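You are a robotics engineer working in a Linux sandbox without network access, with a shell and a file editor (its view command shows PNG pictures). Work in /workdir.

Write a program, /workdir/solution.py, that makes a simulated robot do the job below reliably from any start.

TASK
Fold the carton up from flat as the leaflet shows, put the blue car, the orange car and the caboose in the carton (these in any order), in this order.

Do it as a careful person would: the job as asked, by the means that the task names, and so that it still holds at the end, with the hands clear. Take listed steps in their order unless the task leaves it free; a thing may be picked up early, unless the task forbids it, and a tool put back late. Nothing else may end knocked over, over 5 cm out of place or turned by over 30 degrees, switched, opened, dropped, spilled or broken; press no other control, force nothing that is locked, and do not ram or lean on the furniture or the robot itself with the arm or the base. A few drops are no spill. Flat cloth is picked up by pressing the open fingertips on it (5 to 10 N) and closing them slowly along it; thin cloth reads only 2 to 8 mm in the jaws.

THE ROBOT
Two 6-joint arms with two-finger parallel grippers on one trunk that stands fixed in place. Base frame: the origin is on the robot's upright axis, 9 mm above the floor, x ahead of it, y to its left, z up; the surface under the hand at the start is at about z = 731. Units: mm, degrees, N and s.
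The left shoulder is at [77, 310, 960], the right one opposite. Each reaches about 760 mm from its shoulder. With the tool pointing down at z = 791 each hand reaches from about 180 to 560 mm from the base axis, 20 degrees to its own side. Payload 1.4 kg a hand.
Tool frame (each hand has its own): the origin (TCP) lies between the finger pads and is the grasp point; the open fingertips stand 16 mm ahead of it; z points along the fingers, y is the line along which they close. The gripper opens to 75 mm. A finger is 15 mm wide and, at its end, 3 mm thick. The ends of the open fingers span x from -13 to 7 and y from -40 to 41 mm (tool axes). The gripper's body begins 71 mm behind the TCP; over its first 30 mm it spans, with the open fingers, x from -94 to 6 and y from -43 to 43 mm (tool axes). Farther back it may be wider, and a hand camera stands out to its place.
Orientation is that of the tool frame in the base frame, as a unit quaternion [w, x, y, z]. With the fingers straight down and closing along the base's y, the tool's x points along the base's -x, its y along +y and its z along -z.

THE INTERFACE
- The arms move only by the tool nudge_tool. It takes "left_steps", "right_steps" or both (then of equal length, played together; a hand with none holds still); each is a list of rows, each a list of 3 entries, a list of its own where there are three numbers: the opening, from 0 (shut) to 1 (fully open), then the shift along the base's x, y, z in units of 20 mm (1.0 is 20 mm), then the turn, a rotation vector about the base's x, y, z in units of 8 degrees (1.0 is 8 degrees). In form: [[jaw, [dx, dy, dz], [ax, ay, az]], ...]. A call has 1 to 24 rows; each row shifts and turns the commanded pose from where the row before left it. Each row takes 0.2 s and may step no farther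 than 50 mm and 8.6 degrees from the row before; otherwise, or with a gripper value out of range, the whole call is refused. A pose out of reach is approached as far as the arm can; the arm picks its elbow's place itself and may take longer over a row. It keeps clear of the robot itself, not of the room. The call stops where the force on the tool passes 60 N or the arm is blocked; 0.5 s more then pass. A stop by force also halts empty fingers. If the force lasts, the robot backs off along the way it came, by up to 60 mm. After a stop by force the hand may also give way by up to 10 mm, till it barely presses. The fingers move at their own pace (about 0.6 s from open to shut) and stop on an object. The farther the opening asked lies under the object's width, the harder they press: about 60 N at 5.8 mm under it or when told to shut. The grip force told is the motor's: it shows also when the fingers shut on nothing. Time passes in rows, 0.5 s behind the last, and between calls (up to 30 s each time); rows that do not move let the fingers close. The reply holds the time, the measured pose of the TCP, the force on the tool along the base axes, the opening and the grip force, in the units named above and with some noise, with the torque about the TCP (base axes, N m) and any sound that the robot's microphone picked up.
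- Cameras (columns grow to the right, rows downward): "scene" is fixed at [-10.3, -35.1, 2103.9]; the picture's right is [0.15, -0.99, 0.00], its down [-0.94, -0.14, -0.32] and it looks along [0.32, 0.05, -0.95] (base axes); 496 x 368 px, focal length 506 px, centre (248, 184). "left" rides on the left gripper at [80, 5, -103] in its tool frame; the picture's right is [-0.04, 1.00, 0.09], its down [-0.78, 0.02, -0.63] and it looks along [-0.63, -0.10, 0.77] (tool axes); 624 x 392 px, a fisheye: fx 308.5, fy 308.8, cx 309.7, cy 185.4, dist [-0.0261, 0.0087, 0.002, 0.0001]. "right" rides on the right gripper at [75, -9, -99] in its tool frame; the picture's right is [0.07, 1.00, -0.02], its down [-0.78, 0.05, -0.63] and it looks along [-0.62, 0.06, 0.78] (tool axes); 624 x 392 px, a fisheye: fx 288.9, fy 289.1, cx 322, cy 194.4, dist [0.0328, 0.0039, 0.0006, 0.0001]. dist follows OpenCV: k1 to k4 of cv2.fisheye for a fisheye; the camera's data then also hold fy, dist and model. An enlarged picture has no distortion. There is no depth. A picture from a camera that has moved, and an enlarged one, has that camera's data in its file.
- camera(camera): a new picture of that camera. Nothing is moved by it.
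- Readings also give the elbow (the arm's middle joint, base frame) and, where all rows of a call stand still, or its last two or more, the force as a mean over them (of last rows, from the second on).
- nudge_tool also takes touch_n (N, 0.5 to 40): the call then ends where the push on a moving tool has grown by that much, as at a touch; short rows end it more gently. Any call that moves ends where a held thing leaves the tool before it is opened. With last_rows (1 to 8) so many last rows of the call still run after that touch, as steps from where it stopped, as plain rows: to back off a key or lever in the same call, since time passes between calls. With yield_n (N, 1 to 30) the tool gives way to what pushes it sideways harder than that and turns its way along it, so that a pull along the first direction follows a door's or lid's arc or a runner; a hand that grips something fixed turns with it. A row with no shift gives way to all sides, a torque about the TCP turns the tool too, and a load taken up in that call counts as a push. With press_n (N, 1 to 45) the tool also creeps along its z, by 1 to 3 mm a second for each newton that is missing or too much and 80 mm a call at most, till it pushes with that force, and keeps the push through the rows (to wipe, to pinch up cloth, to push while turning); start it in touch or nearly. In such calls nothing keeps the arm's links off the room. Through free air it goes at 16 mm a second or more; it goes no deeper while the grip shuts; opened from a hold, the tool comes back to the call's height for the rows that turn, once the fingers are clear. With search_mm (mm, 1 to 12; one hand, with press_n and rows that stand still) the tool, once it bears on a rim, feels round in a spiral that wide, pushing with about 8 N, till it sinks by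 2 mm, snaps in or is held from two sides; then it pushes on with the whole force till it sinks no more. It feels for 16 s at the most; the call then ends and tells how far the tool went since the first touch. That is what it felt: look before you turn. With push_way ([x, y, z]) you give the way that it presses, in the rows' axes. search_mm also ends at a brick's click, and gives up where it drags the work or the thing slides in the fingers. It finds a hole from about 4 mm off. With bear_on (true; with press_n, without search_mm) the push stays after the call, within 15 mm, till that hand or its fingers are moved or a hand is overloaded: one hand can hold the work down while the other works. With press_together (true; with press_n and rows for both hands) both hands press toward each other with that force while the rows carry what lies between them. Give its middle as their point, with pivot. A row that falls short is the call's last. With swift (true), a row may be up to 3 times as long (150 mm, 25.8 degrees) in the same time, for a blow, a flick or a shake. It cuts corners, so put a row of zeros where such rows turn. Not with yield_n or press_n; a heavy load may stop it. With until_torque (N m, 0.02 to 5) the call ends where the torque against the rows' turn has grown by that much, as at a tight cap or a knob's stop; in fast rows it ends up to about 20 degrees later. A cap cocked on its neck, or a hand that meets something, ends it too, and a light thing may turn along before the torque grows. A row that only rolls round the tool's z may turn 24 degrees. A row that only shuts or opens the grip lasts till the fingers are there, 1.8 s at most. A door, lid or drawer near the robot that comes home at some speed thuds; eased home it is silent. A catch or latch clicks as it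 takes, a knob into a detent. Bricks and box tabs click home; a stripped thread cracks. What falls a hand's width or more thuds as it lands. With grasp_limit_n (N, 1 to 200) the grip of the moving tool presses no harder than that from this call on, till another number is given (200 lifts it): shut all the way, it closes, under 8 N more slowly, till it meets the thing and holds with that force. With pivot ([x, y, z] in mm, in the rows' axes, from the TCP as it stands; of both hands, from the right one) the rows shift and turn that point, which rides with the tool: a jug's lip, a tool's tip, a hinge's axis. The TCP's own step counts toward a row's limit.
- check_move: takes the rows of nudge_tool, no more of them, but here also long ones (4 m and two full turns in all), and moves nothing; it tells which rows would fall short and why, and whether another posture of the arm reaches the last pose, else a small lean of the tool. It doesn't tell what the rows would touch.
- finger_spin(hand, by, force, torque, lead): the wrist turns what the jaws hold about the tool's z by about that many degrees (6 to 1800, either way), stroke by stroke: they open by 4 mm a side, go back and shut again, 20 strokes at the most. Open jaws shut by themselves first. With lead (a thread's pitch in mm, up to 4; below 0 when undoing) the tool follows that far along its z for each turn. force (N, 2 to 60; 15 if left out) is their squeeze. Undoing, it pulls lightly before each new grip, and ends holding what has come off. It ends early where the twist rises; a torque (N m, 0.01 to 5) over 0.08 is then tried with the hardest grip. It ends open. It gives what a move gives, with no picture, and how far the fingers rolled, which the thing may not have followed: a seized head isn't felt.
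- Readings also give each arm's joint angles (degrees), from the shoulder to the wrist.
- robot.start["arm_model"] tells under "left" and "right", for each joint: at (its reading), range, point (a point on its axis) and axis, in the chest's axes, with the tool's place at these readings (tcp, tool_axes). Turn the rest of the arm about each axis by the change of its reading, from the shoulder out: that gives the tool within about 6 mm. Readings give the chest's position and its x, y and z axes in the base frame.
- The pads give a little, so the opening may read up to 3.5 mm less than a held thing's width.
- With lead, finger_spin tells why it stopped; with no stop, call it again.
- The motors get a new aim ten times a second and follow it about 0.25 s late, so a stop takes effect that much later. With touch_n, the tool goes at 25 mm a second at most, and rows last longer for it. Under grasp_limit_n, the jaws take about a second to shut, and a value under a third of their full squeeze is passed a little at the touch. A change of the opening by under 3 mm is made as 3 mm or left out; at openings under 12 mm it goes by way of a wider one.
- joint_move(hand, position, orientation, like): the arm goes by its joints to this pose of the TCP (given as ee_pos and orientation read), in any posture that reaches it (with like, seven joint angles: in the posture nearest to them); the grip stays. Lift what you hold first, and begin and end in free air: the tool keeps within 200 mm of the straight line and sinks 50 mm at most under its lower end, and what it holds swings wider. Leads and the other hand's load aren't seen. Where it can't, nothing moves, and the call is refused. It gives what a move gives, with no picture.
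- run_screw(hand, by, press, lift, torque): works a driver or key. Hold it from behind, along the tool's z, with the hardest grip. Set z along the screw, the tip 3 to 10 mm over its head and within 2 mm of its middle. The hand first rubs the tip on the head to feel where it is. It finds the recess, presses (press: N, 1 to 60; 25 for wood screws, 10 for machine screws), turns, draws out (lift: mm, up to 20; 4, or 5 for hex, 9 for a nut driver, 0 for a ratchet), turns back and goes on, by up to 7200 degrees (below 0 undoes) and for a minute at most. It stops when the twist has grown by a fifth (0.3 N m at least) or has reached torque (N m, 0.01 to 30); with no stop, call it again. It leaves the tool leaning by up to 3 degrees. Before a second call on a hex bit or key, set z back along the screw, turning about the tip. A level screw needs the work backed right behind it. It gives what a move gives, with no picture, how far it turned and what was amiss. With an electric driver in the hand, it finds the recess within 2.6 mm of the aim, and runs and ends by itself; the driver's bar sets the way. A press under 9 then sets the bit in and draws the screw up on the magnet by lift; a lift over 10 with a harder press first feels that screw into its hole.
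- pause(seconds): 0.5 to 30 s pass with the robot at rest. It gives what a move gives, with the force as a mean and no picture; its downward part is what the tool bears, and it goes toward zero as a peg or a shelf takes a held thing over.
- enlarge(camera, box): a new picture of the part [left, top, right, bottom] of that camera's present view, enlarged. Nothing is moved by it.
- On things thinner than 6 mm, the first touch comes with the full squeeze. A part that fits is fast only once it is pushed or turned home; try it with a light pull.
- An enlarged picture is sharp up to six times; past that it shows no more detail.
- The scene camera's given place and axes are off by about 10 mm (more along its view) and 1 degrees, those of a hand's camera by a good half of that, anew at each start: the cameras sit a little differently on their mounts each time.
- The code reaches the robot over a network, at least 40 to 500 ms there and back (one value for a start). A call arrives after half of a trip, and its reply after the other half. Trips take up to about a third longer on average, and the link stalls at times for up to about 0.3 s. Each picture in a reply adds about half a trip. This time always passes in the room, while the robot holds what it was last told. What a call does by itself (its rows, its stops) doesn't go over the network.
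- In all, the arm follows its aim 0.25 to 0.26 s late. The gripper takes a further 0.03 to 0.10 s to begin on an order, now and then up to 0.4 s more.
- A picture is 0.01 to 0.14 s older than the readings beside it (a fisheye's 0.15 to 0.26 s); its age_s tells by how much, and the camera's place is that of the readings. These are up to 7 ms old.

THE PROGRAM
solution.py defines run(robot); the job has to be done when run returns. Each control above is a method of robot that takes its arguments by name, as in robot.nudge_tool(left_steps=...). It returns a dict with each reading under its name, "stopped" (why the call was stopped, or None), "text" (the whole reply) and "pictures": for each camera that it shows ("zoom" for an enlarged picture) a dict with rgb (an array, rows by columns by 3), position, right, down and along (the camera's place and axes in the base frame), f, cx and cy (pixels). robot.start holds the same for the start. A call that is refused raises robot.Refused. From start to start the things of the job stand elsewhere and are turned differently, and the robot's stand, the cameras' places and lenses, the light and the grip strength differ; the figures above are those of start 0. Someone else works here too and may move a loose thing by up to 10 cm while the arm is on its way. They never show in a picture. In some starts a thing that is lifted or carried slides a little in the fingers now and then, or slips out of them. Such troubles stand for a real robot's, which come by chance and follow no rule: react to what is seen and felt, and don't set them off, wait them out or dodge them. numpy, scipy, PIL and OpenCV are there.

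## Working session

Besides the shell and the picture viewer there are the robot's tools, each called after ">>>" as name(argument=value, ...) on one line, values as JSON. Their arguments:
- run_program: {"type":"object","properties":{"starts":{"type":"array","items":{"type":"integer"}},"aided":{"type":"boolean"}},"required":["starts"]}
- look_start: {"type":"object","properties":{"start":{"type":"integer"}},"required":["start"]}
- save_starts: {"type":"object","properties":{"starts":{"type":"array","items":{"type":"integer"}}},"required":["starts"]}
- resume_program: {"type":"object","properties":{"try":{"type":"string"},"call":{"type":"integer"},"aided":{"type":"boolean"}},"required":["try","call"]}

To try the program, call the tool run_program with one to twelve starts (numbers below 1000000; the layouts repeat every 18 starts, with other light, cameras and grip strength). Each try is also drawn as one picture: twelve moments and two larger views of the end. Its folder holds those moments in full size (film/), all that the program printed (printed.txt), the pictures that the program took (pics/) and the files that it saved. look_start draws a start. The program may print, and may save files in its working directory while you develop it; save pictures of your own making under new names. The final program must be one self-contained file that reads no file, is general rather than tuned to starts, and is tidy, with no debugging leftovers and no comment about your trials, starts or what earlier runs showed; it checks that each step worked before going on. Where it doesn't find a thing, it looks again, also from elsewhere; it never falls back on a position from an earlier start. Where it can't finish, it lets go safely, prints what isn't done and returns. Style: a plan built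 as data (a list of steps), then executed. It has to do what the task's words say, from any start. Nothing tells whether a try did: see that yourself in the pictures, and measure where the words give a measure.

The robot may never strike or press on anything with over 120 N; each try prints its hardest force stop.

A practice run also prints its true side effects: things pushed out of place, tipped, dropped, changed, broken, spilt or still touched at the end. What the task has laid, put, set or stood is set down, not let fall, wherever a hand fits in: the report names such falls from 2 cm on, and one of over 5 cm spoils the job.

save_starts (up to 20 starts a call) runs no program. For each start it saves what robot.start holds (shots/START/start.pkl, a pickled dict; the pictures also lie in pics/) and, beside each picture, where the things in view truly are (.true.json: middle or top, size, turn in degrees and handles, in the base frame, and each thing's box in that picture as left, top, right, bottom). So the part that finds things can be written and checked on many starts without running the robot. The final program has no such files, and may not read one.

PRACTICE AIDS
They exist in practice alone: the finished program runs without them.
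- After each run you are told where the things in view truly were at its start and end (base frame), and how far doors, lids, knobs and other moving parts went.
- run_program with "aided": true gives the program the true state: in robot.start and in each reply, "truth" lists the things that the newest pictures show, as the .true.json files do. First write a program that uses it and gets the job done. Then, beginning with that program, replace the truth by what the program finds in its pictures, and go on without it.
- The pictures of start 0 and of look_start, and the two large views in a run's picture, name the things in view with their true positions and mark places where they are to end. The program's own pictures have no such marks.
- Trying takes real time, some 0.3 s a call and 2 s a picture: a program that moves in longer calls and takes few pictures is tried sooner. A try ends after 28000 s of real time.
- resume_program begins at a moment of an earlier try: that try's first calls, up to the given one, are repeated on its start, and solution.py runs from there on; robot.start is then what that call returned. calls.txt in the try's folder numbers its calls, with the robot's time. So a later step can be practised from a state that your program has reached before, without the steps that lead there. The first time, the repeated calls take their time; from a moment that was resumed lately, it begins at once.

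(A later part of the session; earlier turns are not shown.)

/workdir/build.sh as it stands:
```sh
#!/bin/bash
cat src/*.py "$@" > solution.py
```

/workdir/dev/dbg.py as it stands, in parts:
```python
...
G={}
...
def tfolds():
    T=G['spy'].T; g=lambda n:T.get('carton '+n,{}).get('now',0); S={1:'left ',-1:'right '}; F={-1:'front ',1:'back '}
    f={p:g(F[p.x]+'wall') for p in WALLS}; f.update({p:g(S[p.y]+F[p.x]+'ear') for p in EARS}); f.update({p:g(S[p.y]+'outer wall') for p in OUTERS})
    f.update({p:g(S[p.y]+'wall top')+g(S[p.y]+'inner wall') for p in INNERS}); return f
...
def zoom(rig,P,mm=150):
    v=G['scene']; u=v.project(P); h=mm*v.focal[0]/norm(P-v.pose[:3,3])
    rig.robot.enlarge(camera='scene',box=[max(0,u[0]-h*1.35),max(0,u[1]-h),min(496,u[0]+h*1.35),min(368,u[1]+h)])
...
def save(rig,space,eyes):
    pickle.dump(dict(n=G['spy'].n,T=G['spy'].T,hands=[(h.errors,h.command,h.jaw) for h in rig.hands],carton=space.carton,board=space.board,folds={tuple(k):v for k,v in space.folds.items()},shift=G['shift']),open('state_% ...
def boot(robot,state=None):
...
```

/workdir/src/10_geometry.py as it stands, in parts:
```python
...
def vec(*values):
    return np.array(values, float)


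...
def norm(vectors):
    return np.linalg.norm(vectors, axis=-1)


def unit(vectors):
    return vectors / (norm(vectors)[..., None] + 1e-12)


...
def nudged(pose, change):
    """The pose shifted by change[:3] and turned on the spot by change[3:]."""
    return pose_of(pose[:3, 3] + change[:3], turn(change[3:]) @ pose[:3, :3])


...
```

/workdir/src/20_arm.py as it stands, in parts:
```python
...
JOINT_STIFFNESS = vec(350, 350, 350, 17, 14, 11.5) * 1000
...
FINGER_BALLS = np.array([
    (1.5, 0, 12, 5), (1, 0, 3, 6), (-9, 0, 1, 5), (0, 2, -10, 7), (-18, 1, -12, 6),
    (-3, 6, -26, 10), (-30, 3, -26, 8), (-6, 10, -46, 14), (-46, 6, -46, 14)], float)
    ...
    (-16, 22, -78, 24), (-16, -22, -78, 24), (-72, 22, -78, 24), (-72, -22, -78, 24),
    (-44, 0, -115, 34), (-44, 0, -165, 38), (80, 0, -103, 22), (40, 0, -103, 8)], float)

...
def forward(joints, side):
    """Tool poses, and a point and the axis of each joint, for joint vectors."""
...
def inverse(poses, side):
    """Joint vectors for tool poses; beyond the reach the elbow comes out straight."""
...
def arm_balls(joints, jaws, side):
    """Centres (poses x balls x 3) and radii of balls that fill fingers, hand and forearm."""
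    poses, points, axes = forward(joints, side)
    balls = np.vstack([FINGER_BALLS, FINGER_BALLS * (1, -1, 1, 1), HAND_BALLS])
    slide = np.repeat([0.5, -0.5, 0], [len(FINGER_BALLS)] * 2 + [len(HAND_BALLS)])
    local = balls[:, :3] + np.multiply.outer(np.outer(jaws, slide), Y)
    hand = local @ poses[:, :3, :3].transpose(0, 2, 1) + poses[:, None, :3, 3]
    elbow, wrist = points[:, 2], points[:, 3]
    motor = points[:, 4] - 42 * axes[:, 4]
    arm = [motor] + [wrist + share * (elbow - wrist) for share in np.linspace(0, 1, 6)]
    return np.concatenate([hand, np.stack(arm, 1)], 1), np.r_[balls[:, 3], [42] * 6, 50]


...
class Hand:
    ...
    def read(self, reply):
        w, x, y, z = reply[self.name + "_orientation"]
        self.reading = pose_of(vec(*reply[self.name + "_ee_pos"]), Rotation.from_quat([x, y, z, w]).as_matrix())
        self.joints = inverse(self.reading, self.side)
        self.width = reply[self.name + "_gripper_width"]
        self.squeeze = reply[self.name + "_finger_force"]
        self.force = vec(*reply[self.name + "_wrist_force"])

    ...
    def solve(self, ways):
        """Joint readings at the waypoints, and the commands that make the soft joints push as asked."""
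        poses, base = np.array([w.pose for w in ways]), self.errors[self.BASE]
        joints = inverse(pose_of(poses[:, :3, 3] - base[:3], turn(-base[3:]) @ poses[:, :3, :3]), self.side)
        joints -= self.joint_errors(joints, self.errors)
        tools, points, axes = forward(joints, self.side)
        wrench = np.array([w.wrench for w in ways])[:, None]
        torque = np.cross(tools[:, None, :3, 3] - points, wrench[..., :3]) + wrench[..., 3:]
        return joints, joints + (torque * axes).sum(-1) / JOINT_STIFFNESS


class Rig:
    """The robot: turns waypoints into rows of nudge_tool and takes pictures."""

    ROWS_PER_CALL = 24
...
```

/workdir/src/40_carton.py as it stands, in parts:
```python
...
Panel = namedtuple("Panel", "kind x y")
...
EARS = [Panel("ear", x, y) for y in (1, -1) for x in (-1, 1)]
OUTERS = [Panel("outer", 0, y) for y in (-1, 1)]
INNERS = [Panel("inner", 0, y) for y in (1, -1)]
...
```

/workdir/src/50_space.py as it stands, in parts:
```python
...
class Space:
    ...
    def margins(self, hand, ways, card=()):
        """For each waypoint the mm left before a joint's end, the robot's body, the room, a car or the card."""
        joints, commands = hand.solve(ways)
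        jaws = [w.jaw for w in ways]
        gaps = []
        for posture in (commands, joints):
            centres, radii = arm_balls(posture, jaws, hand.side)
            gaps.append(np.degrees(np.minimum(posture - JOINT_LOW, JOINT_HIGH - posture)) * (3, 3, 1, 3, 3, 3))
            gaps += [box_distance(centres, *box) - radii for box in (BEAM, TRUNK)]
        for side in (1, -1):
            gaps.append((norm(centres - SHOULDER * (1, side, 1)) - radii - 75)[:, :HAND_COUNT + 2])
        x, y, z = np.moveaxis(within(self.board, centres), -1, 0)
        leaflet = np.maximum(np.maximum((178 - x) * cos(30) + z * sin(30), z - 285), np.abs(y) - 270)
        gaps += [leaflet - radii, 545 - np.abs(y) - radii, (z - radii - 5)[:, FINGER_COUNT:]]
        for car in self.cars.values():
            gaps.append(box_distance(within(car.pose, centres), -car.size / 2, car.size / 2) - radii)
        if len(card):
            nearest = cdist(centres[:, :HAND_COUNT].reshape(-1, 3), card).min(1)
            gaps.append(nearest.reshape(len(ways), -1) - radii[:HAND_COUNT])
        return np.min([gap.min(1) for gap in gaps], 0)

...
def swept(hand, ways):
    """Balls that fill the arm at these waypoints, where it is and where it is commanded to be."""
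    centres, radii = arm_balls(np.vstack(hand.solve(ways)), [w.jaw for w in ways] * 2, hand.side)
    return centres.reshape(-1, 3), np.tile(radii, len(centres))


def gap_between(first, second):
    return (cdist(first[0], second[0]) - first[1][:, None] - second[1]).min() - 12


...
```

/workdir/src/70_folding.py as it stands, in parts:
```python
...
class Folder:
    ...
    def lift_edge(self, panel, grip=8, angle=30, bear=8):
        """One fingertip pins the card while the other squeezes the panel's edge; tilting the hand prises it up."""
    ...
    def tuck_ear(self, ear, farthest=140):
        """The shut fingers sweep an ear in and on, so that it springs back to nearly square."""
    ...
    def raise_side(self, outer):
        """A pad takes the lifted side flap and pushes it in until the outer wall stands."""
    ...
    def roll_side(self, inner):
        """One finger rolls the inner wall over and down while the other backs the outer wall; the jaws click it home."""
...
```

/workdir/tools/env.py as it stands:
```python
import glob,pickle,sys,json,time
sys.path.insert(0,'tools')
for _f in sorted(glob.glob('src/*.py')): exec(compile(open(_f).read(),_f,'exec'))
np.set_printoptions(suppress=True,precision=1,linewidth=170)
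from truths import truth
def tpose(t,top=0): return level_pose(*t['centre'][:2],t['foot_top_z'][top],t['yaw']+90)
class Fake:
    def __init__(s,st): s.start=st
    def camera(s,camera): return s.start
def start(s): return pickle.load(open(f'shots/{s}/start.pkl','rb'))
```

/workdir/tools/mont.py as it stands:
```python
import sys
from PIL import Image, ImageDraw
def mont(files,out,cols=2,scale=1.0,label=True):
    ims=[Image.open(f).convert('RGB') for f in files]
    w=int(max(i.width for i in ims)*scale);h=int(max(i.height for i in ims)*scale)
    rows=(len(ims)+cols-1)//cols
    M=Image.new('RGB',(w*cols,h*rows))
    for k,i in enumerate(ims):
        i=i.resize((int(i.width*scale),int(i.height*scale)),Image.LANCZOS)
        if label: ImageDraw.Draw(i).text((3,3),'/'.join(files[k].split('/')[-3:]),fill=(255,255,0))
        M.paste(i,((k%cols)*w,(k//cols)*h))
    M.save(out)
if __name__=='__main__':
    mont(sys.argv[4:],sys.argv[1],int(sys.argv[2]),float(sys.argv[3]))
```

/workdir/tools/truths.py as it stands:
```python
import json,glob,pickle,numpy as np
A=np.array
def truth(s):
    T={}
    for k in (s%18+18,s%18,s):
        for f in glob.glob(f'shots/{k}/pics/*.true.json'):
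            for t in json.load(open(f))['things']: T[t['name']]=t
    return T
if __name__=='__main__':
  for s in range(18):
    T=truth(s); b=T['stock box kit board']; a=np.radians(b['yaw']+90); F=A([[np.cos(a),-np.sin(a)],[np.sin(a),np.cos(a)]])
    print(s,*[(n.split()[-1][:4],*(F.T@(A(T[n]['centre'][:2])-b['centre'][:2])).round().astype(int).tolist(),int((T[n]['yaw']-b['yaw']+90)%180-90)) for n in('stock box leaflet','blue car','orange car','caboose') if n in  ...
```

>>> run_program(starts=[0], aided=true)

```text
start 0: the program ran to its end; ended at 130 s after 1804 calls; force stops 0; side effects: none; picture: runs/026_start0/film.png
truly, at the start (base frame, mm): carton middle [407.0, 32.0, 741.0], turned -93.0 degrees; blue car middle [557.0, -308.0, 764.0], turned -135.0 degrees; carton inside top [411.0, 32.0, 743.0], turned -93.0 degrees; orange car middle [407.0, -367.0, 762.0], turned 41.0 degrees; caboose middle [376.0, 389.0, 768.0], turned -83.0 degrees; carton right front ear middle [288.0, -106.0, 741.0], turned to -0.0 degrees (shut 90.0, open 0.0); carton right wall top middle [397.0, -143.0, 741.0], turned to 0.0 degrees (shut 90.0, open 0.0); carton right inner wall middle [395.0, -177.0, 741.0], turned to 0.0 degrees (shut 90.0, open 0.0); carton right outer wall middle [399.0, -109.0, 741.0], turned to 0.0 degrees (shut 90.0, open 0.0); carton front wall middle [295.0, 38.0, 741.0], turned to -0.0 degrees (shut 90.0, open 0.0); carton left inner wall middle [419.0, 240.0, 741.0], turned to 0.0 degrees (shut 90.0, open 0.0); carton right back ear middle [509.0, -119.0, 741.0], turned to -0.0 degrees (shut 90.0, open 0.0); stock box kit board middle [403.0, 30.0, 735.0], turned -82.0 degrees; carton left front ear middle [305.0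, 183.0, 741.0], turned to -0.0 degrees (shut 90.0, open 0.0); carton left wall top middle [417.0, 207.0, 741.0], turned to -0.0 degrees (shut 90.0, open 0.0); carton left outer wall middle [415.0, 173.0, 741.0], turned to 0.0 degrees (shut 90.0, open 0.0)
truly, at the end (base frame, mm): carton middle [407.0, 32.0, 741.0], turned -93.0 degrees; blue car middle [557.0, -308.0, 764.0], turned -135.0 degrees; carton inside top [411.0, 32.0, 743.0], turned -93.0 degrees; orange car middle [407.0, -367.0, 762.0], turned 41.0 degrees; caboose middle [376.0, 389.0, 768.0], turned -83.0 degrees; carton right front ear middle [288.0, -106.0, 741.0], turned to -0.0 degrees (shut 90.0, open 0.0); carton right wall top middle [397.0, -143.0, 741.0], turned to 0.0 degrees (shut 90.0, open 0.0); carton right inner wall middle [395.0, -177.0, 741.0], turned to 0.0 degrees (shut 90.0, open 0.0); carton right outer wall middle [399.0, -109.0, 741.0], turned to 0.0 degrees (shut 90.0, open 0.0); carton front wall middle [295.0, 38.0, 741.0], turned to -0.0 degrees (shut 90.0, open 0.0); carton left inner wall middle [419.0, 240.0, 741.0], turned to 0.0 degrees (shut 90.0, open 0.0); carton right back ear middle [509.0, -119.0, 741.0], turned to -0.0 degrees (shut 90.0, open 0.0); stock box kit board middle [403.0, 30.0, 735.0], turned -82.0 degrees; carton left front ear middle [305.0, 183.0, 741.0], turned to -0.0 degrees (shut 90.0, open 0.0); carton left wall top middle [417.0, 207.0, 741.0], turned to -0.0 degrees (shut 90.0, open 0.0); carton left outer wall middle [415.0, 173.0, 741.0], turned to 0.0 degrees (shut 90.0, open 0.0)
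truly, parts that move: carton right front ear turns from 90 (shut) to 0 (open) degrees: -0 at the start, -0 to -0 on the way, -0 at the end; carton right wall top turns from 90 (shut) to 0 (open) degrees: 0 at the start, 0 to 0 on the way, 0 at the end; carton right inner wall turns from 90 (shut) to 0 (open) degrees: 0 at the start, 0 to 0 on the way, 0 at the end; carton right outer wall turns from 90 (shut) to 0 (open) degrees: 0 at the start, 0 to 0 on the way, 0 at the end; carton front wall turns from 90 (shut) to 0 (open) degrees: -0 at the start, -0 to -0 on the way, -0 at the end; carton left inner wall turns from 90 (shut) to 0 (open) degrees: 0 at the start, 0 to 0 on the way, 0 at the end; carton right back ear turns from 90 (shut) to 0 (open) degrees: -0 at the start, -0 to -0 on the way, -0 at the end; carton left front ear turns from 90 (shut) to 0 (open) degrees: -0 at the start, -0 to -0 on the way, -0 at the end
aw': -93.0}, {'name': 'orange car', 'centre': [407.0, -367.0, 762.0], 'size': [152.0, 36.0, 46.0], 'yaw': 41.0, 'tilt': 5, 'foot_top_z': [732.0, 792.0]}, {'name': 'caboose', 'centre': [376.0, 389.0, 768.0], 'size': [147.0, 39.0, 51.0], 'yaw': -83.0, 'tilt': 0, 'foot_top_z': [743.0, 794.0]}, {'name': 'carton right front ear', 'centre': [288.0, -106.0, 741.0], 'handles': [[290.0, -139.0, 741.0]], 'moves': 'turns', 'axis': [-1.0, 0.06, 0.0], 'pivot': [288.0, -69.0, 741.0], 'now': -0.0, 'shut_open': [90.0, 0.0]}, {'name': 'carton right wall top', 'centre': [397.0, -143.0, 741.0], 'moves': 'turns', 'axis': [-1.0, 0.06, 0.0], 'pivot': [397.0, -140.0, 741.0], 'now': 0.0, 'shut_open': [90.0, 0.0]}, {'name': 'carton right inner wall', 'centre': [395.0, -177.0, 741.0], 'handles': [[393.0, -199.0, 741.0]], 'moves': 'turns', 'axis': [-1.0, 0.06, 0.0], 'pivot':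 [397.0, -146.0, 741.0], 'now': 0.0, 'shut_open': [90.0, 0.0]}, {'name': 'carton right outer wall', 'centre': [399.0, -109.0, 741.0], 'moves': 'turns', 'axis': [-1.0, 0.06, 0.0], 'pivot': [401.0, -79.0, 741.0], 'now': 0.0, 'shut_open': [90.0, 0.0]}, {'name': 'carton front wall', 'centre': [295.0, 38.0, 741.0], 'moves': 'turns', 'axis': [0.06, 1.0, 0.0], 'pivot': [326.0, 37.0, 741.0], 'now': -0.0, 'shut_open': [90.0, 0.0]}, {'name': 'carton left inner wall', 'centre': [419.0, 240.0, 741.0], 'handles': [[421.0, 262.0, 741.0]], 'moves': 'turns', 'axis': [1.0, -0.06, 0.0], 'pivot': [417.0, 210.0, 741.0], 'now': 0.0, 'shut_open': [90.0, 0.0]}, {'name': 'carton right back ear', 'centre': [509.0, -119.0, 741.0], 'handles': [[503.0, -151.0, 741.0]], 'moves': 'turns', 'axis': [-1.0, 0.06, 0.0], 'pivot': [513.0, -82.0, 741.0], 'now': -0.0, 'shut_open': [90.0, 0.0]}, {'name': 'stock box kit board', 'centre': [403.0, 30.0, 735.0], 'size': [800.0, 310.0, 9.0], 'yaw': -82.0, 'tilt': 0, 'foot_top_z': [731.0, 740.0]}, {'name': 'carton left front ear', 'centre': [305.0, 183.0, 741.0], 'handles': [[311.0, 215.0, 741.0]], 'moves': 'turns', 'axis': [1.0, -0.06, 0.0], 'pivot': [301.0, 146.0, 741.0], 'now': -0.0, 'shut_open': [90.0, 0.0]}, {'name': 'carton left wall top', 'centre': [417.0, 207.0, 741.0], 'moves': 'turns', 'axis': [1.0, -0.06, 0.0], 'pivot': [417.0, 203.0, 741.0], 'now': -0.0, 'shut_open': [90.0, 0.0]}, {'name': 'carton left outer wall', 'centre': [415.0, 173.0, 741.0], 'moves': 'turns', 'axis': [1.0, -0.06, 0.0], 'pivot': [413.0, 142.0, 741.0], 'now': 0.0, 'shut_open': [90.0, 0.0]}], 'pictures': {}} 295.6223089694977
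```

```bash
cd /workdir && cut -c1-330 runs/026_start0/printed.txt; cat > tmp/d3.py <<'E'
exec(open('tools/env.py').read())
import re
data=pickle.load(open('runs/026_start0/chk.pkl','rb'))
Q=[];W=[]
for s,p,p1,pk,ja,jb,t in data:
    mm=re.search(r"row (\d): the arm would meet (the other arm); short by ([\d.]+) mm and 0.0",t)
    if not mm or t.count('short by')>1 or int(mm[1])!=3 or float(mm[3])>385: continue
    a=nudged(p1,vec(0,s*float(mm[3]),0,0,0,0)); qa=inverse(a,s); qb=inverse(pk,-s)
    if norm(forward(qa,s)[0][:3,3]-a[:3,3])>1: continue
    Q.append((forward(qa,s),forward(qb,-s))); W.append((ja,jb))
W=np.array(W); print(len(Q))
def stack(k): return [np.array([q[k][i] for q in Q]) for i in range(3)]
A,B=stack(0),stack(1)
def balls(F,v,w):
    poses,points,axes=F; n=len(poses)
    H=v[10:].reshape(-1,4); H=np.vstack([H,H*(1,-1,1,1)])
    FB=FINGER_BALLS[[0,3,5,7,8]]
    L=np.vstack([FB,FB*(1,-1,1,1),H]); sl=np.r_[[.5]*5,[-.5]*5,[0]*len(H)]
    c=(L[:,:3]+np.outer(w,sl)[...,None]*Y)@poses[:,:3,:3].transpose(0,2,1)+poses[:,None,:3,3]
    link=unit(points[:,4]-points[:,3])
    arm=[points[:,4]-v[1]*axes[:,4]+v[2]*link,points[:,4]-v[4]*axes[:,4]+v[5]*link]+[points[:,3]+t*(points[:,2]-points[:,3]) for t in np.linspace(0,1,8)]
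    return np.concatenate([c,np.stack(arm,1)],1),np.r_[L[:,3]+v[0]*(sl!=0),v[3],v[6],v[7],[v[8]]*6,v[9]]
v0=np.r_[0,70,-8,36,40,-50,30,47,28,45, -10,45,-80,15, -80,45,-80,15, -44,40,-80,15, -44,0,-120,32, -44,0,-165,33, 87,0,-115,20, 45,0,-100,8]
for name,w in(('real',W),('open',W*0+75),('shut',W*0)):
  def f(v):
    (a,ra),(b,rb)=balls(A,v,w[:,0]),balls(B,v,w[:,1])
    d=np.sqrt((a**2).sum(-1)[:,:,None]+(b**2).sum(-1)[:,None]-2*a@b.transpose(0,2,1))
    return (d-ra[:,None]-rb).reshape(len(a),-1).min(1)
  r=least_squares(lambda v:np.r_[f(v),(v-v0)/3],v0,loss='soft_l1',f_scale=3,max_nfev=40)
  print(name,r.cost,r.x[:10],'\n',r.x[10:].reshape(-1,4),np.percentile(f(r.x),[0,1,5,25,50,75,95,99,100]))
E
python3 tmp/d3.py
```

```text
{'stopped': None, 'text': 'left hand would fall short: row 3 (row 3: the arm would meet the other arm; short by 149.0 mm and 0.0 degrees; another posture of the arm reaches the last pose)', 'left hand would fall short': 'row 3 (row 3: the arm would meet the other arm; short by 149.0 mm and 0.0 degrees; another posture of the arm
{'stopped': None, 'text': 'right hand would fall short: row 3 (row 3: the arm would meet the other arm; short by 161.0 mm and 0.0 degrees; no clear posture reaches the last pose from here; it does with the tool turned by [7.0, -10.0, 9.0] degrees about the base axes)', 'right hand would fall short': 'row 3 (row 3: the arm would 
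{'stopped': None, 'text': 'left hand would fall short: row 3 (row 3: the arm would meet the other arm; short by 239.0 mm and 0.0 degrees; no clear posture reaches the last pose from here)', 'left hand would fall short': 'row 3 (row 3: the arm would meet the other arm; short by 239.0 mm and 0.0 degrees; no clear posture reaches t
{'stopped': None, 'text': 'right hand would fall short: row 3 (row 3: the arm would meet the other arm; short by 117.0 mm and 0.0 degrees; another posture of the arm reaches the last pose)', 'right hand would fall short': 'row 3 (row 3: the arm would meet the other arm; short by 117.0 mm and 0.0 degrees; another posture of the a
{'stopped': None, 'text': 'left hand would fall short: row 3 (row 3: joint 6 at its end (1 is at the shoulder); short by 235.0 mm and 0.0 degrees; no clear posture reaches the last pose from here)', 'left hand would fall short': 'row 3 (row 3: joint 6 at its end (1 is at the shoulder); short by 235.0 mm and 0.0 degrees; no clear
{'stopped': None, 'text': 'right hand would fall short: row 3 (row 3: the arm would meet the other arm; short by 129.0 mm and 0.0 degrees; no clear posture reaches the last pose from here; it does with the tool turned by [13.0, 27.0, 0.0] degrees about the base axes)', 'right hand would fall short': 'row 3 (row 3: the arm would 
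{'stopped': None, 'text': 'right hand would fall short: row 3 (row 3: the arm would meet the other arm; short by 133.0 mm and 0.0 degrees; another posture of the arm reaches the last pose)', 'right hand would fall short': 'row 3 (row 3: the arm would meet the other arm; short by 133.0 mm and 0.0 degrees; another posture of the a
{'stopped': None, 'text': 'every row is in reach', 'every row is in reach': '', 'truth': [{'name': 'carton', 'centre': [407.0, 32.0, 741.0], 'size': [221.0, 163.0, 3.0], 'yaw': -93.0, 'tilt': 0, 'foot_top_z': [740.0, 743.0]}, {'name': 'blue car', 'centre': [557.0, -308.0, 764.0], 'size': [152.0, 36.0, 44.0], 'yaw': -135.0, 'tilt
1247
real 9107.566241171504 [ -6.8  71.4   2.3  32.3  66.3 -23.8  32.9  50.9  24.5  61.3] 
 [[  -7.5   48.9  -75.7    1.2]
 [ -90.3   36.1  -73.9    9.7]
 [ -53.4   44.7  -78.7    3.9]
 [ -44.3   -7.9 -138.5   20.3]
 [ -44.4   -0.1 -167.8   33.5]
 [  89.7   -0.1 -121.    12. ]
 [  39.6   -0.2 -115.5    8.7]] [-19.5 -11.8  -8.1  -3.2  -0.1   3.2   9.4  16.4  22.1]
open 10285.178488858042 [ -8.3  69.7  -2.1  34.5  54.1 -39.3  32.1  51.3  24.   58.3] 
 [[ -13.    46.   -81.8    3.9]
 [ -88.9   37.9  -74.    10.2]
 [ -44.3   44.1  -83.1   -1.8]
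 [ -41.3   -6.4 -130.    15.7]
 [ -45.3   -0.1 -165.3   34.9]
 [  90.5   -0.9 -122.1   12.3]
 [  38.1    1.3 -108.     8.6]] [-19.4 -12.7  -9.2  -3.6  -0.3   3.5   9.8  17.4  25.1]
shut 8980.470448518045 [ -9.   71.4   3.   32.2  66.7 -22.8  33.   50.9  24.7  60.5] 
 [[  -3.8   53.8  -66.3    1.3]
 [ -88.9   36.4  -71.1   10.3]
 [ -49.2   44.2  -86.6    5. ]
 [ -45.    -8.3 -144.8   23.1]
 [ -44.5    0.  -171.3   32.9]
 [  90.2    0.  -120.9   11.7]
 [  34.1    4.  -106.6    6.8]] [-19.7 -11.4  -7.7  -3.   -0.1   3.    9.7  17.8  28.2]
```

```bash
cd /workdir && python3 - <<'E'
import re
p='src/20_arm.py'; s=open(p).read()
s=s.replace("(-44, 0, -115, 34), (-44, 0, -165, 38), (80, 0, -103, 22), (40, 0, -103, 8)], float)","(-44, 0, -115, 32), (-44, 0, -165, 36), (87, 0, -116, 20), (55, 0, -112, 9), (22, 0, -108, 9)], float)")
s=s.replace("""    motor = points[:, 4] - 42 * axes[:, 4]
    arm = [motor] + [wrist + share * (elbow - wrist) for share in np.linspace(0, 1, 6)]
    return np.concatenate([hand, np.stack(arm, 1)], 1), np.r_[balls[:, 3], [42] * 6, 50]""","""    motor = 0.85 * points[:, 4] + 0.15 * wrist - 68 * axes[:, 4]
    arm = [motor] + [wrist + share * (elbow - wrist) for share in np.linspace(0, 1, 6)]
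    return np.concatenate([hand, np.stack(arm, 1)], 1), np.r_[balls[:, 3], 40, 51, 36, 33, 33, 36, 58]""")
s=s.replace('''        """Joint readings at the waypoints, and the commands that make the soft joints push as asked."""''','''        """Joint readings at the waypoints, and the commands that make the soft joints push as asked."""''')
s=s.replace('''        return joints, joints + (torque * axes).sum(-1) / JOINT_STIFFNESS
''','''        return joints, joints + (torque * axes).sum(-1) / JOINT_STIFFNESS

    def postures(self, ways):
        """The joints at the waypoints as read, as commanded and as they truly stand."""
        return *self.solve(ways), inverse(np.array([w.pose for w in ways]), self.side)
''')
open(p,'w').write(s)
p='src/50_space.py'; s=open(p).read()
s=s.replace("""        joints, commands = hand.solve(ways)
        jaws =""","""        jaws =""").replace("for posture in (commands, joints):","for posture in hand.postures(ways)[1:]:")
s=s.replace("arm_balls(np.vstack(hand.solve(ways)), [w.jaw for w in ways] * 2, hand.side)\n    return centres.reshape(-1, 3), np.tile(radii, len(centres))",
"arm_balls(np.vstack(hand.postures(ways)[1:]), [w.jaw for w in ways] * 2, hand.side)\n    return centres.reshape(2, -1, 3), np.tile(radii, len(ways))")
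s=s.replace('where it is and where it is commanded to be','where it is commanded to be and where it is')
s=s.replace("return (cdist(first[0], second[0]) - first[1][:, None] - second[1]).min() - 12","return min((cdist(a, b) - first[1][:, None] - second[1]).min() for a, b in zip(first[0], second[0])) - 12")
open(p,'w').write(s)
E
cat > tools/mkstate.py <<'E'
import sys
open('dev/state.py','w').write('STATE=%r\n'%open(sys.argv[1],'rb').read())
E
python3 tools/mkstate.py runs/025_start16/state_96.pkl
cat > dev/t3.py <<'E'
def run(robot):
    rig,space,mover,eyes,f=boot(robot,STATE); G['split']=6
    def done(): save(rig,space,eyes); space.folds=tfolds()
    space.folds=tfolds()
    for e in EARS: f.tuck_ear(e); done()
    zoom(rig,space.carton[:3,3],250)
E
./build.sh dev/dbg.py dev/state.py dev/t3.py; sed -n 90,98p runs/025_start16/calls.txt
```

```text
90 202.3 s nudge_tool
91 204.9 s nudge_tool
92 206.7 s nudge_tool
93 208.9 s nudge_tool
94 212.0 s nudge_tool
95 215.2 s nudge_tool
96 216.4 s nudge_tool
97 221.3 s nudge_tool
98 226.2 s nudge_tool
```

>>> resume_program(try="025_start16", call=96, aided=true)

```text
start 16: the program ran to its end; ended at 359 s after 64 calls; force stops 0; side effects: the hand isn't clear of stock box; picture: runs/027_start16/film.png
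truly, at the start (base frame, mm): carton middle [350.0, 21.0, 755.0], turned -81.0 degrees; blue car middle [484.0, -213.0, 778.0], turned 61.0 degrees; carton inside top [353.0, 22.0, 757.0], turned -81.0 degrees; orange car middle [420.0, -358.0, 776.0], turned 109.0 degrees; caboose middle [325.0, 318.0, 779.0], turned 157.0 degrees; carton right inner wall middle [384.0, -184.0, 755.0], turned to 0.0 degrees (shut 90.0, open 0.0); carton right wall top middle [378.0, -152.0, 755.0], turned to -0.0 degrees (shut 90.0, open 0.0); carton right outer wall middle [373.0, -118.0, 755.0], turned to 0.0 degrees (shut 90.0, open 0.0); stock box kit board middle [348.0, 19.0, 749.0], turned -76.0 degrees; carton left outer wall middle [326.0, 161.0, 755.0], turned to 0.0 degrees (shut 90.0, open 0.0); carton right front ear middle [264.0, -139.0, 755.0], turned to 0.0 degrees (shut 90.0, open 0.0); carton front wall middle [239.0, 3.0, 755.0], turned to 0.0 degrees (shut 90.0, open 0.0); carton left wall top middle [321.0, 194.0, 755.0], turned to 0.0 degrees (shut 90.0, open 0.0); carton left front ear middle [217.0, 146.0, 755.0], turned to 0.0 degrees (shut 90.0, open 0.0); carton back wall middle [460.0, 40.0, 755.0], turned to 0.0 degrees (shut 90.0, open 0.0); carton left inner wall middle [315.0, 227.0, 755.0], turned to 0.0 degrees (shut 90.0, open 0.0)
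truly, at the end (base frame, mm): carton middle [349.0, 19.0, 755.0], turned -81.0 degrees; blue car middle [484.0, -213.0, 778.0], turned 61.0 degrees; carton inside top [353.0, 19.0, 757.0], turned -81.0 degrees; orange car middle [420.0, -358.0, 776.0], turned 109.0 degrees; caboose middle [325.0, 318.0, 779.0], turned 157.0 degrees; stock box kit board middle [348.0, 19.0, 749.0], turned -76.0 degrees; carton right back ear middle [432.0, -87.0, 799.0], turned to 73.9 degrees (shut 90.0, open 0.0); carton front wall middle [255.0, 3.0, 783.0], turned to 63.6 degrees (shut 90.0, open 0.0); carton left front ear middle [266.0, 127.0, 797.0], turned to 69.9 degrees (shut 90.0, open 0.0); carton left outer wall middle [325.0, 158.0, 756.0], turned to 0.0 degrees (shut 90.0, open 0.0); carton left back ear middle [393.0, 147.0, 798.0], turned to 71.5 degrees (shut 90.0, open 0.0); carton back wall middle [444.0, 35.0, 782.0], turned to 60.4 degrees (shut 90.0, open 0.0); carton right outer wall middle [372.0, -121.0, 755.0], turned to 0.0 degrees (shut 90.0, open 0.0); carton right wall top middle [377.0, -154.0, 755.0], turned to -0.0 degrees (shut 90.0, open 0.0); carton right inner wall middle [383.0, -187.0, 755.0], turned to 0.0 degrees (shut 90.0, open 0.0); carton left wall top middle [320.0, 192.0, 756.0], turned to -0.0 degrees (shut 90.0, open 0.0)
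truly, parts that move: carton right inner wall turns from 90 (shut) to 0 (open) degrees: 0 at the start, 0 to 0 on the way, 0 at the end; carton right wall top turns from 90 (shut) to 0 (open) degrees: -0 at the start, -0 to -0 on the way, -0 at the end; carton right outer wall turns from 90 (shut) to 0 (open) degrees: 0 at the start, 0 to 0 on the way, 0 at the end; carton left outer wall turns from 90 (shut) to 0 (open) degrees: 0 at the start, 0 to 0.1 on the way, 0 at the end; carton right front ear turns from 90 (shut) to 0 (open) degrees: 0 at the start, -1.1 to 142.2 on the way, 72.7 at the end; carton front wall turns from 90 (shut) to 0 (open) degrees: 0 at the start, 0 to 116.8 on the way, 63.6 at the end; carton left wall top turns from 90 (shut) to 0 (open) degrees: 0 at the start, 0 to 0 on the way, -0 at the end; carton left front ear turns from 90 (shut) to 0 (open) degrees: 0 at the start, -1.1 to 137 on the way, 69.9 at the end
  work left (-60, 0, -12) 22 hold [-15. -50.   3.] 6
110 hold r [-21.5 -58.4  -2.6] w0 g41 F [ 0 -2 29] bw=69 fw=68 lbe=-1 lfe=-1 rbe=-1 rfe=-1 c=(349, 19, 755, -81)
111 w6 l [-0.6 -3.3  0.2] w0 g40 F [-6  2  1] fw=85 lfe=17
112 w12 l [-6.8  1.1  1.1] w0 g41 F [-2  5  2] fw=66 lfe=137
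113 w16 l [ 1.  -1.4 -2. ] w0 g41 F [ 1  0 -3] fw=64 lfe=70
  work left (60, 0, 0) 13 hold [ 15. -25.   3.] 5
125 hold r [  9.7 -32.5  -1.8] w0 g40 F [-2  0 24] c=(348, 19, 755, -81)
126 w6 l [ 0.7  1.7 -1.2] w0 g40 F [ 8 -2 -3] bw=78 lbe=30
127 w12 l [ 7.  -2.6  2.5] w0 g41 F [-6  4  2] bw=65 lbe=141
128 w16 l [ 1.   0.6 -2.4] w0 g41 F [ 2 -1 -4] lbe=72
  work right (60, 12, 24) 21 hold [15. -0.  3.] 2
141 hold l [20.4  0.2 -1.9] w0 g41 F [-4  2 27] 
142 w6 r [-1.5 -1.4  1.7] w0 g42 F [-6  0  0] fw=81 rfe=22
143 w12 r [-7.8 -0.7  2.1] w0 g41 F [ 1 -1  4] fw=64 rfe=142
144 w16 r [ 1.7 -1.1  1.5] w0 g41 F [ 0  0 -3] rfe=73 c=(349, 19, 755, -81)
  work right (-30, 0, 0) 14 hold [-15.  25.   3.] 5
155 hold l [-17.1  32.   -2.4] w0 g41 F [-2  2 27] 
156 w6 r [ 0.7 -0.6 -2.7] w0 g41 F [10  2 -2] bw=79 rbe=25
157 w12 r [7.7 0.5 1.7] w0 g41 F [-9 -6  0] bw=60 rbe=145
158 w16 r [ 1.4 -0.3 -3.4] w0 g41 F [ 1  0 -3] rbe=74
```

```bash
cd /workdir && ls runs/027_start16 runs/027_start16/pics; tail -3 runs/027_start16/calls.txt
```

```text
runs/027_start16:
calls.txt
film
film.png
pics
printed.txt
solution.py
state_114.pkl
state_129.pkl
state_145.pkl
state_159.pkl
state_99.pkl

runs/027_start16/pics:
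125_left.json
125_left.png
126_right.json
126_right.png
127_scene.json
127_scene.png
196_zoom.json
196_zoom.png
158 356.8 s nudge_tool
159 358.0 s nudge_tool
160 358.3 s enlarge
```

```bash
cd /workdir && python3 tools/mont.py tmp/m.png 2 0.8 runs/027_start16/film/11*.png runs/027_start16/pics/*zoom*.png
```

```text
(no output)
```

View /workdir/tmp/m.png

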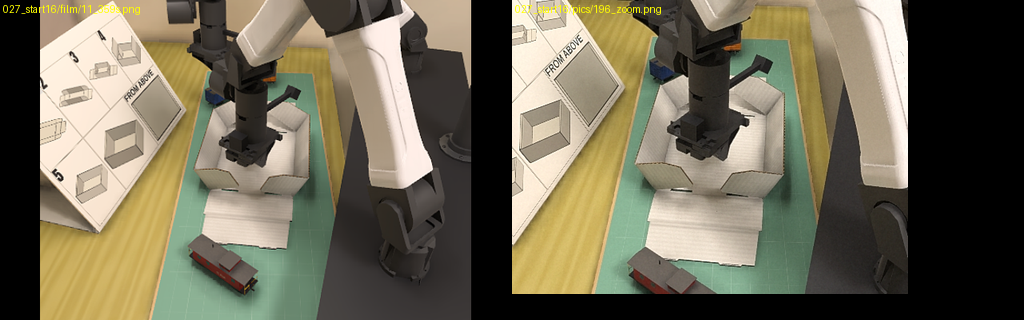

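```bash
cd /workdir
python3 tools/mkstate.py runs/027_start16/state_159.pkl
cat > dev/t3.py <<'E'
def run(robot):
    rig,space,mover,eyes,f=boot(robot,STATE); G['split']=3
    def done(): save(rig,space,eyes); space.folds=tfolds()
    space.folds=tfolds()
    for o in OUTERS:
        for k in range(3):
            f.lift_edge(o); zoom(rig,space.carton[:3,3],250); done()
            if space.folds[Panel('inner',0,o.y)]>7: break
        f.raise_side(o); zoom(rig,space.carton[:3,3],250); done()
    for i in INNERS:
        f.roll_side(i); zoom(rig,space.carton[:3,3],250); done()
E
./build.sh dev/dbg.py dev/state.py dev/t3.py
```

```text
(no output)
```

>>> resume_program(try="027_start16", call=159, aided=true)

```text
start 16: the program crashed; ended at 559 s after 95 calls; force stops 0; side effects: the hand isn't clear of stock box; picture: runs/028_start16/film.png
truly, at the start (base frame, mm): carton middle [350.0, 21.0, 755.0], turned -81.0 degrees; blue car middle [484.0, -213.0, 778.0], turned 61.0 degrees; carton inside top [353.0, 22.0, 757.0], turned -81.0 degrees; orange car middle [420.0, -358.0, 776.0], turned 109.0 degrees; caboose middle [325.0, 318.0, 779.0], turned 157.0 degrees; carton right inner wall middle [384.0, -184.0, 755.0], turned to 0.0 degrees (shut 90.0, open 0.0); carton right wall top middle [378.0, -152.0, 755.0], turned to -0.0 degrees (shut 90.0, open 0.0); carton right outer wall middle [373.0, -118.0, 755.0], turned to 0.0 degrees (shut 90.0, open 0.0); stock box kit board middle [348.0, 19.0, 749.0], turned -76.0 degrees; carton left outer wall middle [326.0, 161.0, 755.0], turned to 0.0 degrees (shut 90.0, open 0.0); carton right front ear middle [264.0, -139.0, 755.0], turned to 0.0 degrees (shut 90.0, open 0.0);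 carton front wall middle [239.0, 3.0, 755.0], turned to 0.0 degrees (shut 90.0, open 0.0); carton left wall top middle [321.0, 194.0, 755.0], turned to 0.0 degrees (shut 90.0, open 0.0); carton left front ear middle [217.0, 146.0, 755.0], turned to 0.0 degrees (shut 90.0, open 0.0); carton back wall middle [460.0, 40.0, 755.0], turned to 0.0 degrees (shut 90.0, open 0.0); carton left inner wall middle [315.0, 227.0, 755.0], turned to 0.0 degrees (shut 90.0, open 0.0)
truly, at the end (base frame, mm): carton middle [351.0, 16.0, 755.0], turned -80.0 degrees; blue car middle [484.0, -214.0, 778.0], turned 61.0 degrees; carton inside top [355.0, 17.0, 757.0], turned -80.0 degrees; orange car middle [420.0, -358.0, 776.0], turned 109.0 degrees; caboose middle [325.0, 318.0, 779.0], turned 157.0 degrees; stock box kit board middle [348.0, 18.0, 749.0], turned -76.0 degrees; carton right front ear middle [310.0, -111.0, 797.0], turned to 72.4 degrees (shut 90.0, open 0.0); carton right outer wall middle [374.0, -118.0, 772.0], turned to 32.6 degrees (shut 90.0, open 0.0); carton front wall middle [258.0, 0.0, 783.0], turned to 64.4 degrees (shut 90.0, open 0.0); carton right back ear middle [429.0, -90.0, 796.0], turned to 73.5 degrees (shut 90.0, open 0.0); carton right wall top middle [379.0, -145.0, 791.0], turned to 27.2 degrees (shut 90.0, open 0.0); carton left front ear middle [268.0, 124.0, 797.0], turned to 69.4 degrees (shut 90.0, open 0.0); carton back wall middle [442.0, 32.0, 784.0], turned to 68.3 degrees (shut 90.0, open 0.0); carton right inner wall middle [381.0, -159.0, 822.0], turned to 6.6 degrees (shut 90.0, open 0.0); carton left wall top middle [321.0, 189.0, 756.0], turned to 0.5 degrees (shut 90.0, open 0.0); carton left inner wall middle [315.0, 222.0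, 756.0], turned to 0.6 degrees (shut 90.0, open 0.0)
truly, parts that move: carton right inner wall turns from 90 (shut) to 0 (open) degrees: 0 at the start, -0.4 to 18.3 on the way, 6.6 at the end; carton right wall top turns from 90 (shut) to 0 (open) degrees: -0 at the start, -0 to 53.9 on the way, 27.2 at the end; carton right outer wall turns from 90 (shut) to 0 (open) degrees: 0 at the start, -0.1 to 70 on the way, 32.6 at the end; carton left outer wall turns from 90 (shut) to 0 (open) degrees: 0 at the start, 0 to 0 on the way, 0 at the end; carton right front ear turns from 90 (shut) to 0 (open) degrees: 0 at the start, -1.1 to 142.2 on the way, 72.4 at the end; carton front wall turns from 90 (shut) to 0 (open) degrees: 0 at the start, 0 to 85.4 on the way, 64.4 at the end; carton left wall top turns from 90 (shut) to 0 (open) degrees: 0 at the start, 0 to 0.5 on the way, 0.5 at the end; carton left front ear turns from 90 (shut) to 0 (open) degrees: 0 at the start, -1.1 to 137 on the way, 69.4 at the end
18 row=38 rwt=48
204 w12 r [-6.8  2.8  3.9] w40 g0 F [-6 -5  1] rbe=89 rfe=87 row=70 rwt=54
205 w15 r [-2.1  2.9  0.5] w50 g0 F [6 2 0] bw=62 rbe=74 rfe=73 riw=9 row=48 rwt=35
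206 w17 r [-0.4  2.4 -0.3] w50 g0 F [ 1  0 -3] riw=7 row=34 rwt=27
213 land l [-240.4    5.2   -3.3] w75 g0 F [ 1  2 12] 
214 close l [-238.7    5.1   -4. ] w71 g11 F [-1  0 25] c=(349, 22, 755, -79)
215 tilt l [-218.6    3.1   25.3] w56 g0 F [ 2  1 15] lbe=94 row=33 c=(350, 22, 755, -79)
216 rel l [-227.1    4.7   61.5] w74 g0 F [ 0  1 -3] lbe=76 rfe=72 c=(349, 19, 755, -79)
222 land l [-238.9    7.    -3.4] w74 g0 F [ 1 -2 12] lbe=72 c=(350, 19, 755, -79)
223 close l [-236.3    7.2   -4.2] w70 g10 F [-3 -1 24] c=(349, 20, 755, -79)
224 tilt l [-214.5    5.5   24.4] w54 g0 F [-3 -5 12] lbe=92 liw=1 c=(351, 19, 755, -79)
225 rel l [-222.3    9.3   60.3] w74 g0 F [-1  1 -4] lbe=78 c=(351, 16, 755, -80)
231 land l [-241.7    6.1   -3.4] w74 g0 F [ 0 -2 14] lbe=72
232 close l [-240.1    5.    -4.2] w69 g5 F [ 0  1 26] lbe=71 lfe=69 c=(351, 18, 755, -80)
233 tilt l [-217.4    6.7   23.1] w54 g0 F [ 1  0 19] lbe=88
234 rel l [-228.5    9.7   58.4] w75 g0 F [ 1  0 -3] lbe=74 c=(351, 17, 756, -80)
  work left (-60, 90, 0, -20) 9 hold [-15. -50.   3.] 5
246 hold r [-17.7 -57.2  -1.9] w0 g39 F [-1  2 26] bw=68 lbe=72 c=(351, 17, 755, -80)
247 w3 l [-1.5 -7.2  4.1] w75 g0 F [-3  1  1] 
248 w6 l [ 1.9 -9.9  2.1] w71 g0 F [ 0  1 -3] 
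249 w9 l [-2.4 -8.5  3.6] w45 g0 F [-3  2  0] 
250 w12 l [-1.7 -6.9  3.4] w40 g0 F [-4  4 -1] 
251 w15 l [ 1.7 -4.3  0.1] w50 g0 F [ 5 -3 -1] 
252 w17 l [ 2.  -3.1 -1.9] w50 g0 F [ 0  0 -4] c=(351, 16, 755, -80)
Traceback (most recent call last):
  File "solution.py", line 1095, in run
    f.roll_side(i); zoom(rig,space.carton[:3,3],250); done()
    ~~~~~~~~~~~^^^
  File "solution.py", line 1031, in roll_side
    self.with_hold(space.rank(options, space.standing(flaps), enough=8), moving, step=8)
    ~~~~~~~~~~~~~~^^^^^^^^^^^^^^^^^^^^^^^^^^^^^^^^^^^^^^^^^^^^^^^^^^^^^^^^^^^^^^^^^^^^^^
  File "solution.py", line 911, in with_hold
    work, hold = best(pairs, "no room for both hands").choice
                 ~~~~^^^^^^^^^^^^^^^^^^^^^^^^^^^^^^^^^
  File "solution.py", line 649, in best
    raise Trouble(complaint)
<run_path>.Trouble: no room for both hands
```

```bash
cd /workdir && head -24 runs/028_start16/printed.txt; ls runs/028_start16; python3 tools/mont.py tmp/m.png 3 0.7 runs/028_start16/pics/*zoom*.png
```

```text
167 land r [-242.4    1.5   -2.9] w75 g0 F [ 2  1 14] bw=60 fw=64 lbe=72 lfe=70 rbe=74 rfe=73 c=(349, 19, 755, -81)
168 close r [-240.5    2.1   -4.1] w71 g11 F [ 0  0 26] lbe=71 c=(349, 18, 755, -81)
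169 tilt r [-228.9    1.9   31. ] w69 g8 F [-1  1 20] rbe=98 riw=15 rwt=19
170 rel r [-232.2    2.2   64.4] w75 g0 F [-1 -1 -3] rbe=81 riw=0 rwt=3 c=(349, 19, 755, -80)
176 land r [-242.9   -0.7   -2.5] w75 g0 F [-1  5 11] rbe=74
177 close r [-239.6   -0.5   -3.4] w71 g6 F [-1  2 23] c=(349, 18, 755, -80)
178 tilt r [-228.    -2.9   30.8] w65 g5 F [-2  4 14] rbe=93 rfe=72 riw=14 rwt=18 c=(348, 19, 755, -80)
179 rel r [-234.1   -5.5   65.6] w75 g0 F [ 1 -2 -3] rbe=77 riw=0 rwt=4 c=(349, 22, 755, -79)
185 land r [-242.2    1.7   -3.3] w75 g0 F [ 0  4 16] rbe=74
186 close r [-239.3    4.2   -4.9] w69 g10 F [ 0 -3 26] c=(349, 20, 755, -79)
187 tilt r [-227.6    2.8   29.9] w67 g7 F [ 1  0 24] rbe=91 riw=17 rwt=21
188 rel r [-231.9    1.9   62.2] w75 g0 F [ 1 -5 -3] rbe=83 riw=2 rwt=4 c=(349, 21, 755, -79)
  work right (60, -90, 0, -20) 3 hold [15. 25.  3.] 3
200 hold l [16.3 24.4 -1.6] w0 g40 F [ 3  0 27] rbe=74
201 w3 r [-3.7 -0.7  2.5] w75 g0 F [-5 -5  2] riw=1
202 w6 r [-4.4  0.4 -0.6] w69 g1 F [ 0 -5 -2] riw=16 row=17 rwt=23
203 w9 r [-5.2  0.3  2. ] w44 g1 F [-5 -4  0] riw=18 row=38 rwt=48
204 w12 r [-6.8  2.8  3.9] w40 g0 F [-6 -5  1] rbe=89 rfe=87 row=70 rwt=54
205 w15 r [-2.1  2.9  0.5] w50 g0 F [6 2 0] bw=62 rbe=74 rfe=73 riw=9 row=48 rwt=35
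206 w17 r [-0.4  2.4 -0.3] w50 g0 F [ 1  0 -3] riw=7 row=34 rwt=27
213 land l [-240.4    5.2   -3.3] w75 g0 F [ 1  2 12] 
214 close l [-238.7    5.1   -4. ] w71 g11 F [-1  0 25] c=(349, 22, 755, -79)
215 tilt l [-218.6    3.1   25.3] w56 g0 F [ 2  1 15] lbe=94 row=33 c=(350, 22, 755, -79)
216 rel l [-227.1    4.7   61.5] w74 g0 F [ 0  1 -3] lbe=76 rfe=72 c=(349, 19, 755, -79)
calls.txt
film
film.png
pics
printed.txt
solution.py
state_162.pkl
state_171.pkl
state_180.pkl
state_189.pkl
state_208.pkl
state_217.pkl
state_226.pkl
state_235.pkl
state_254.pkl
```

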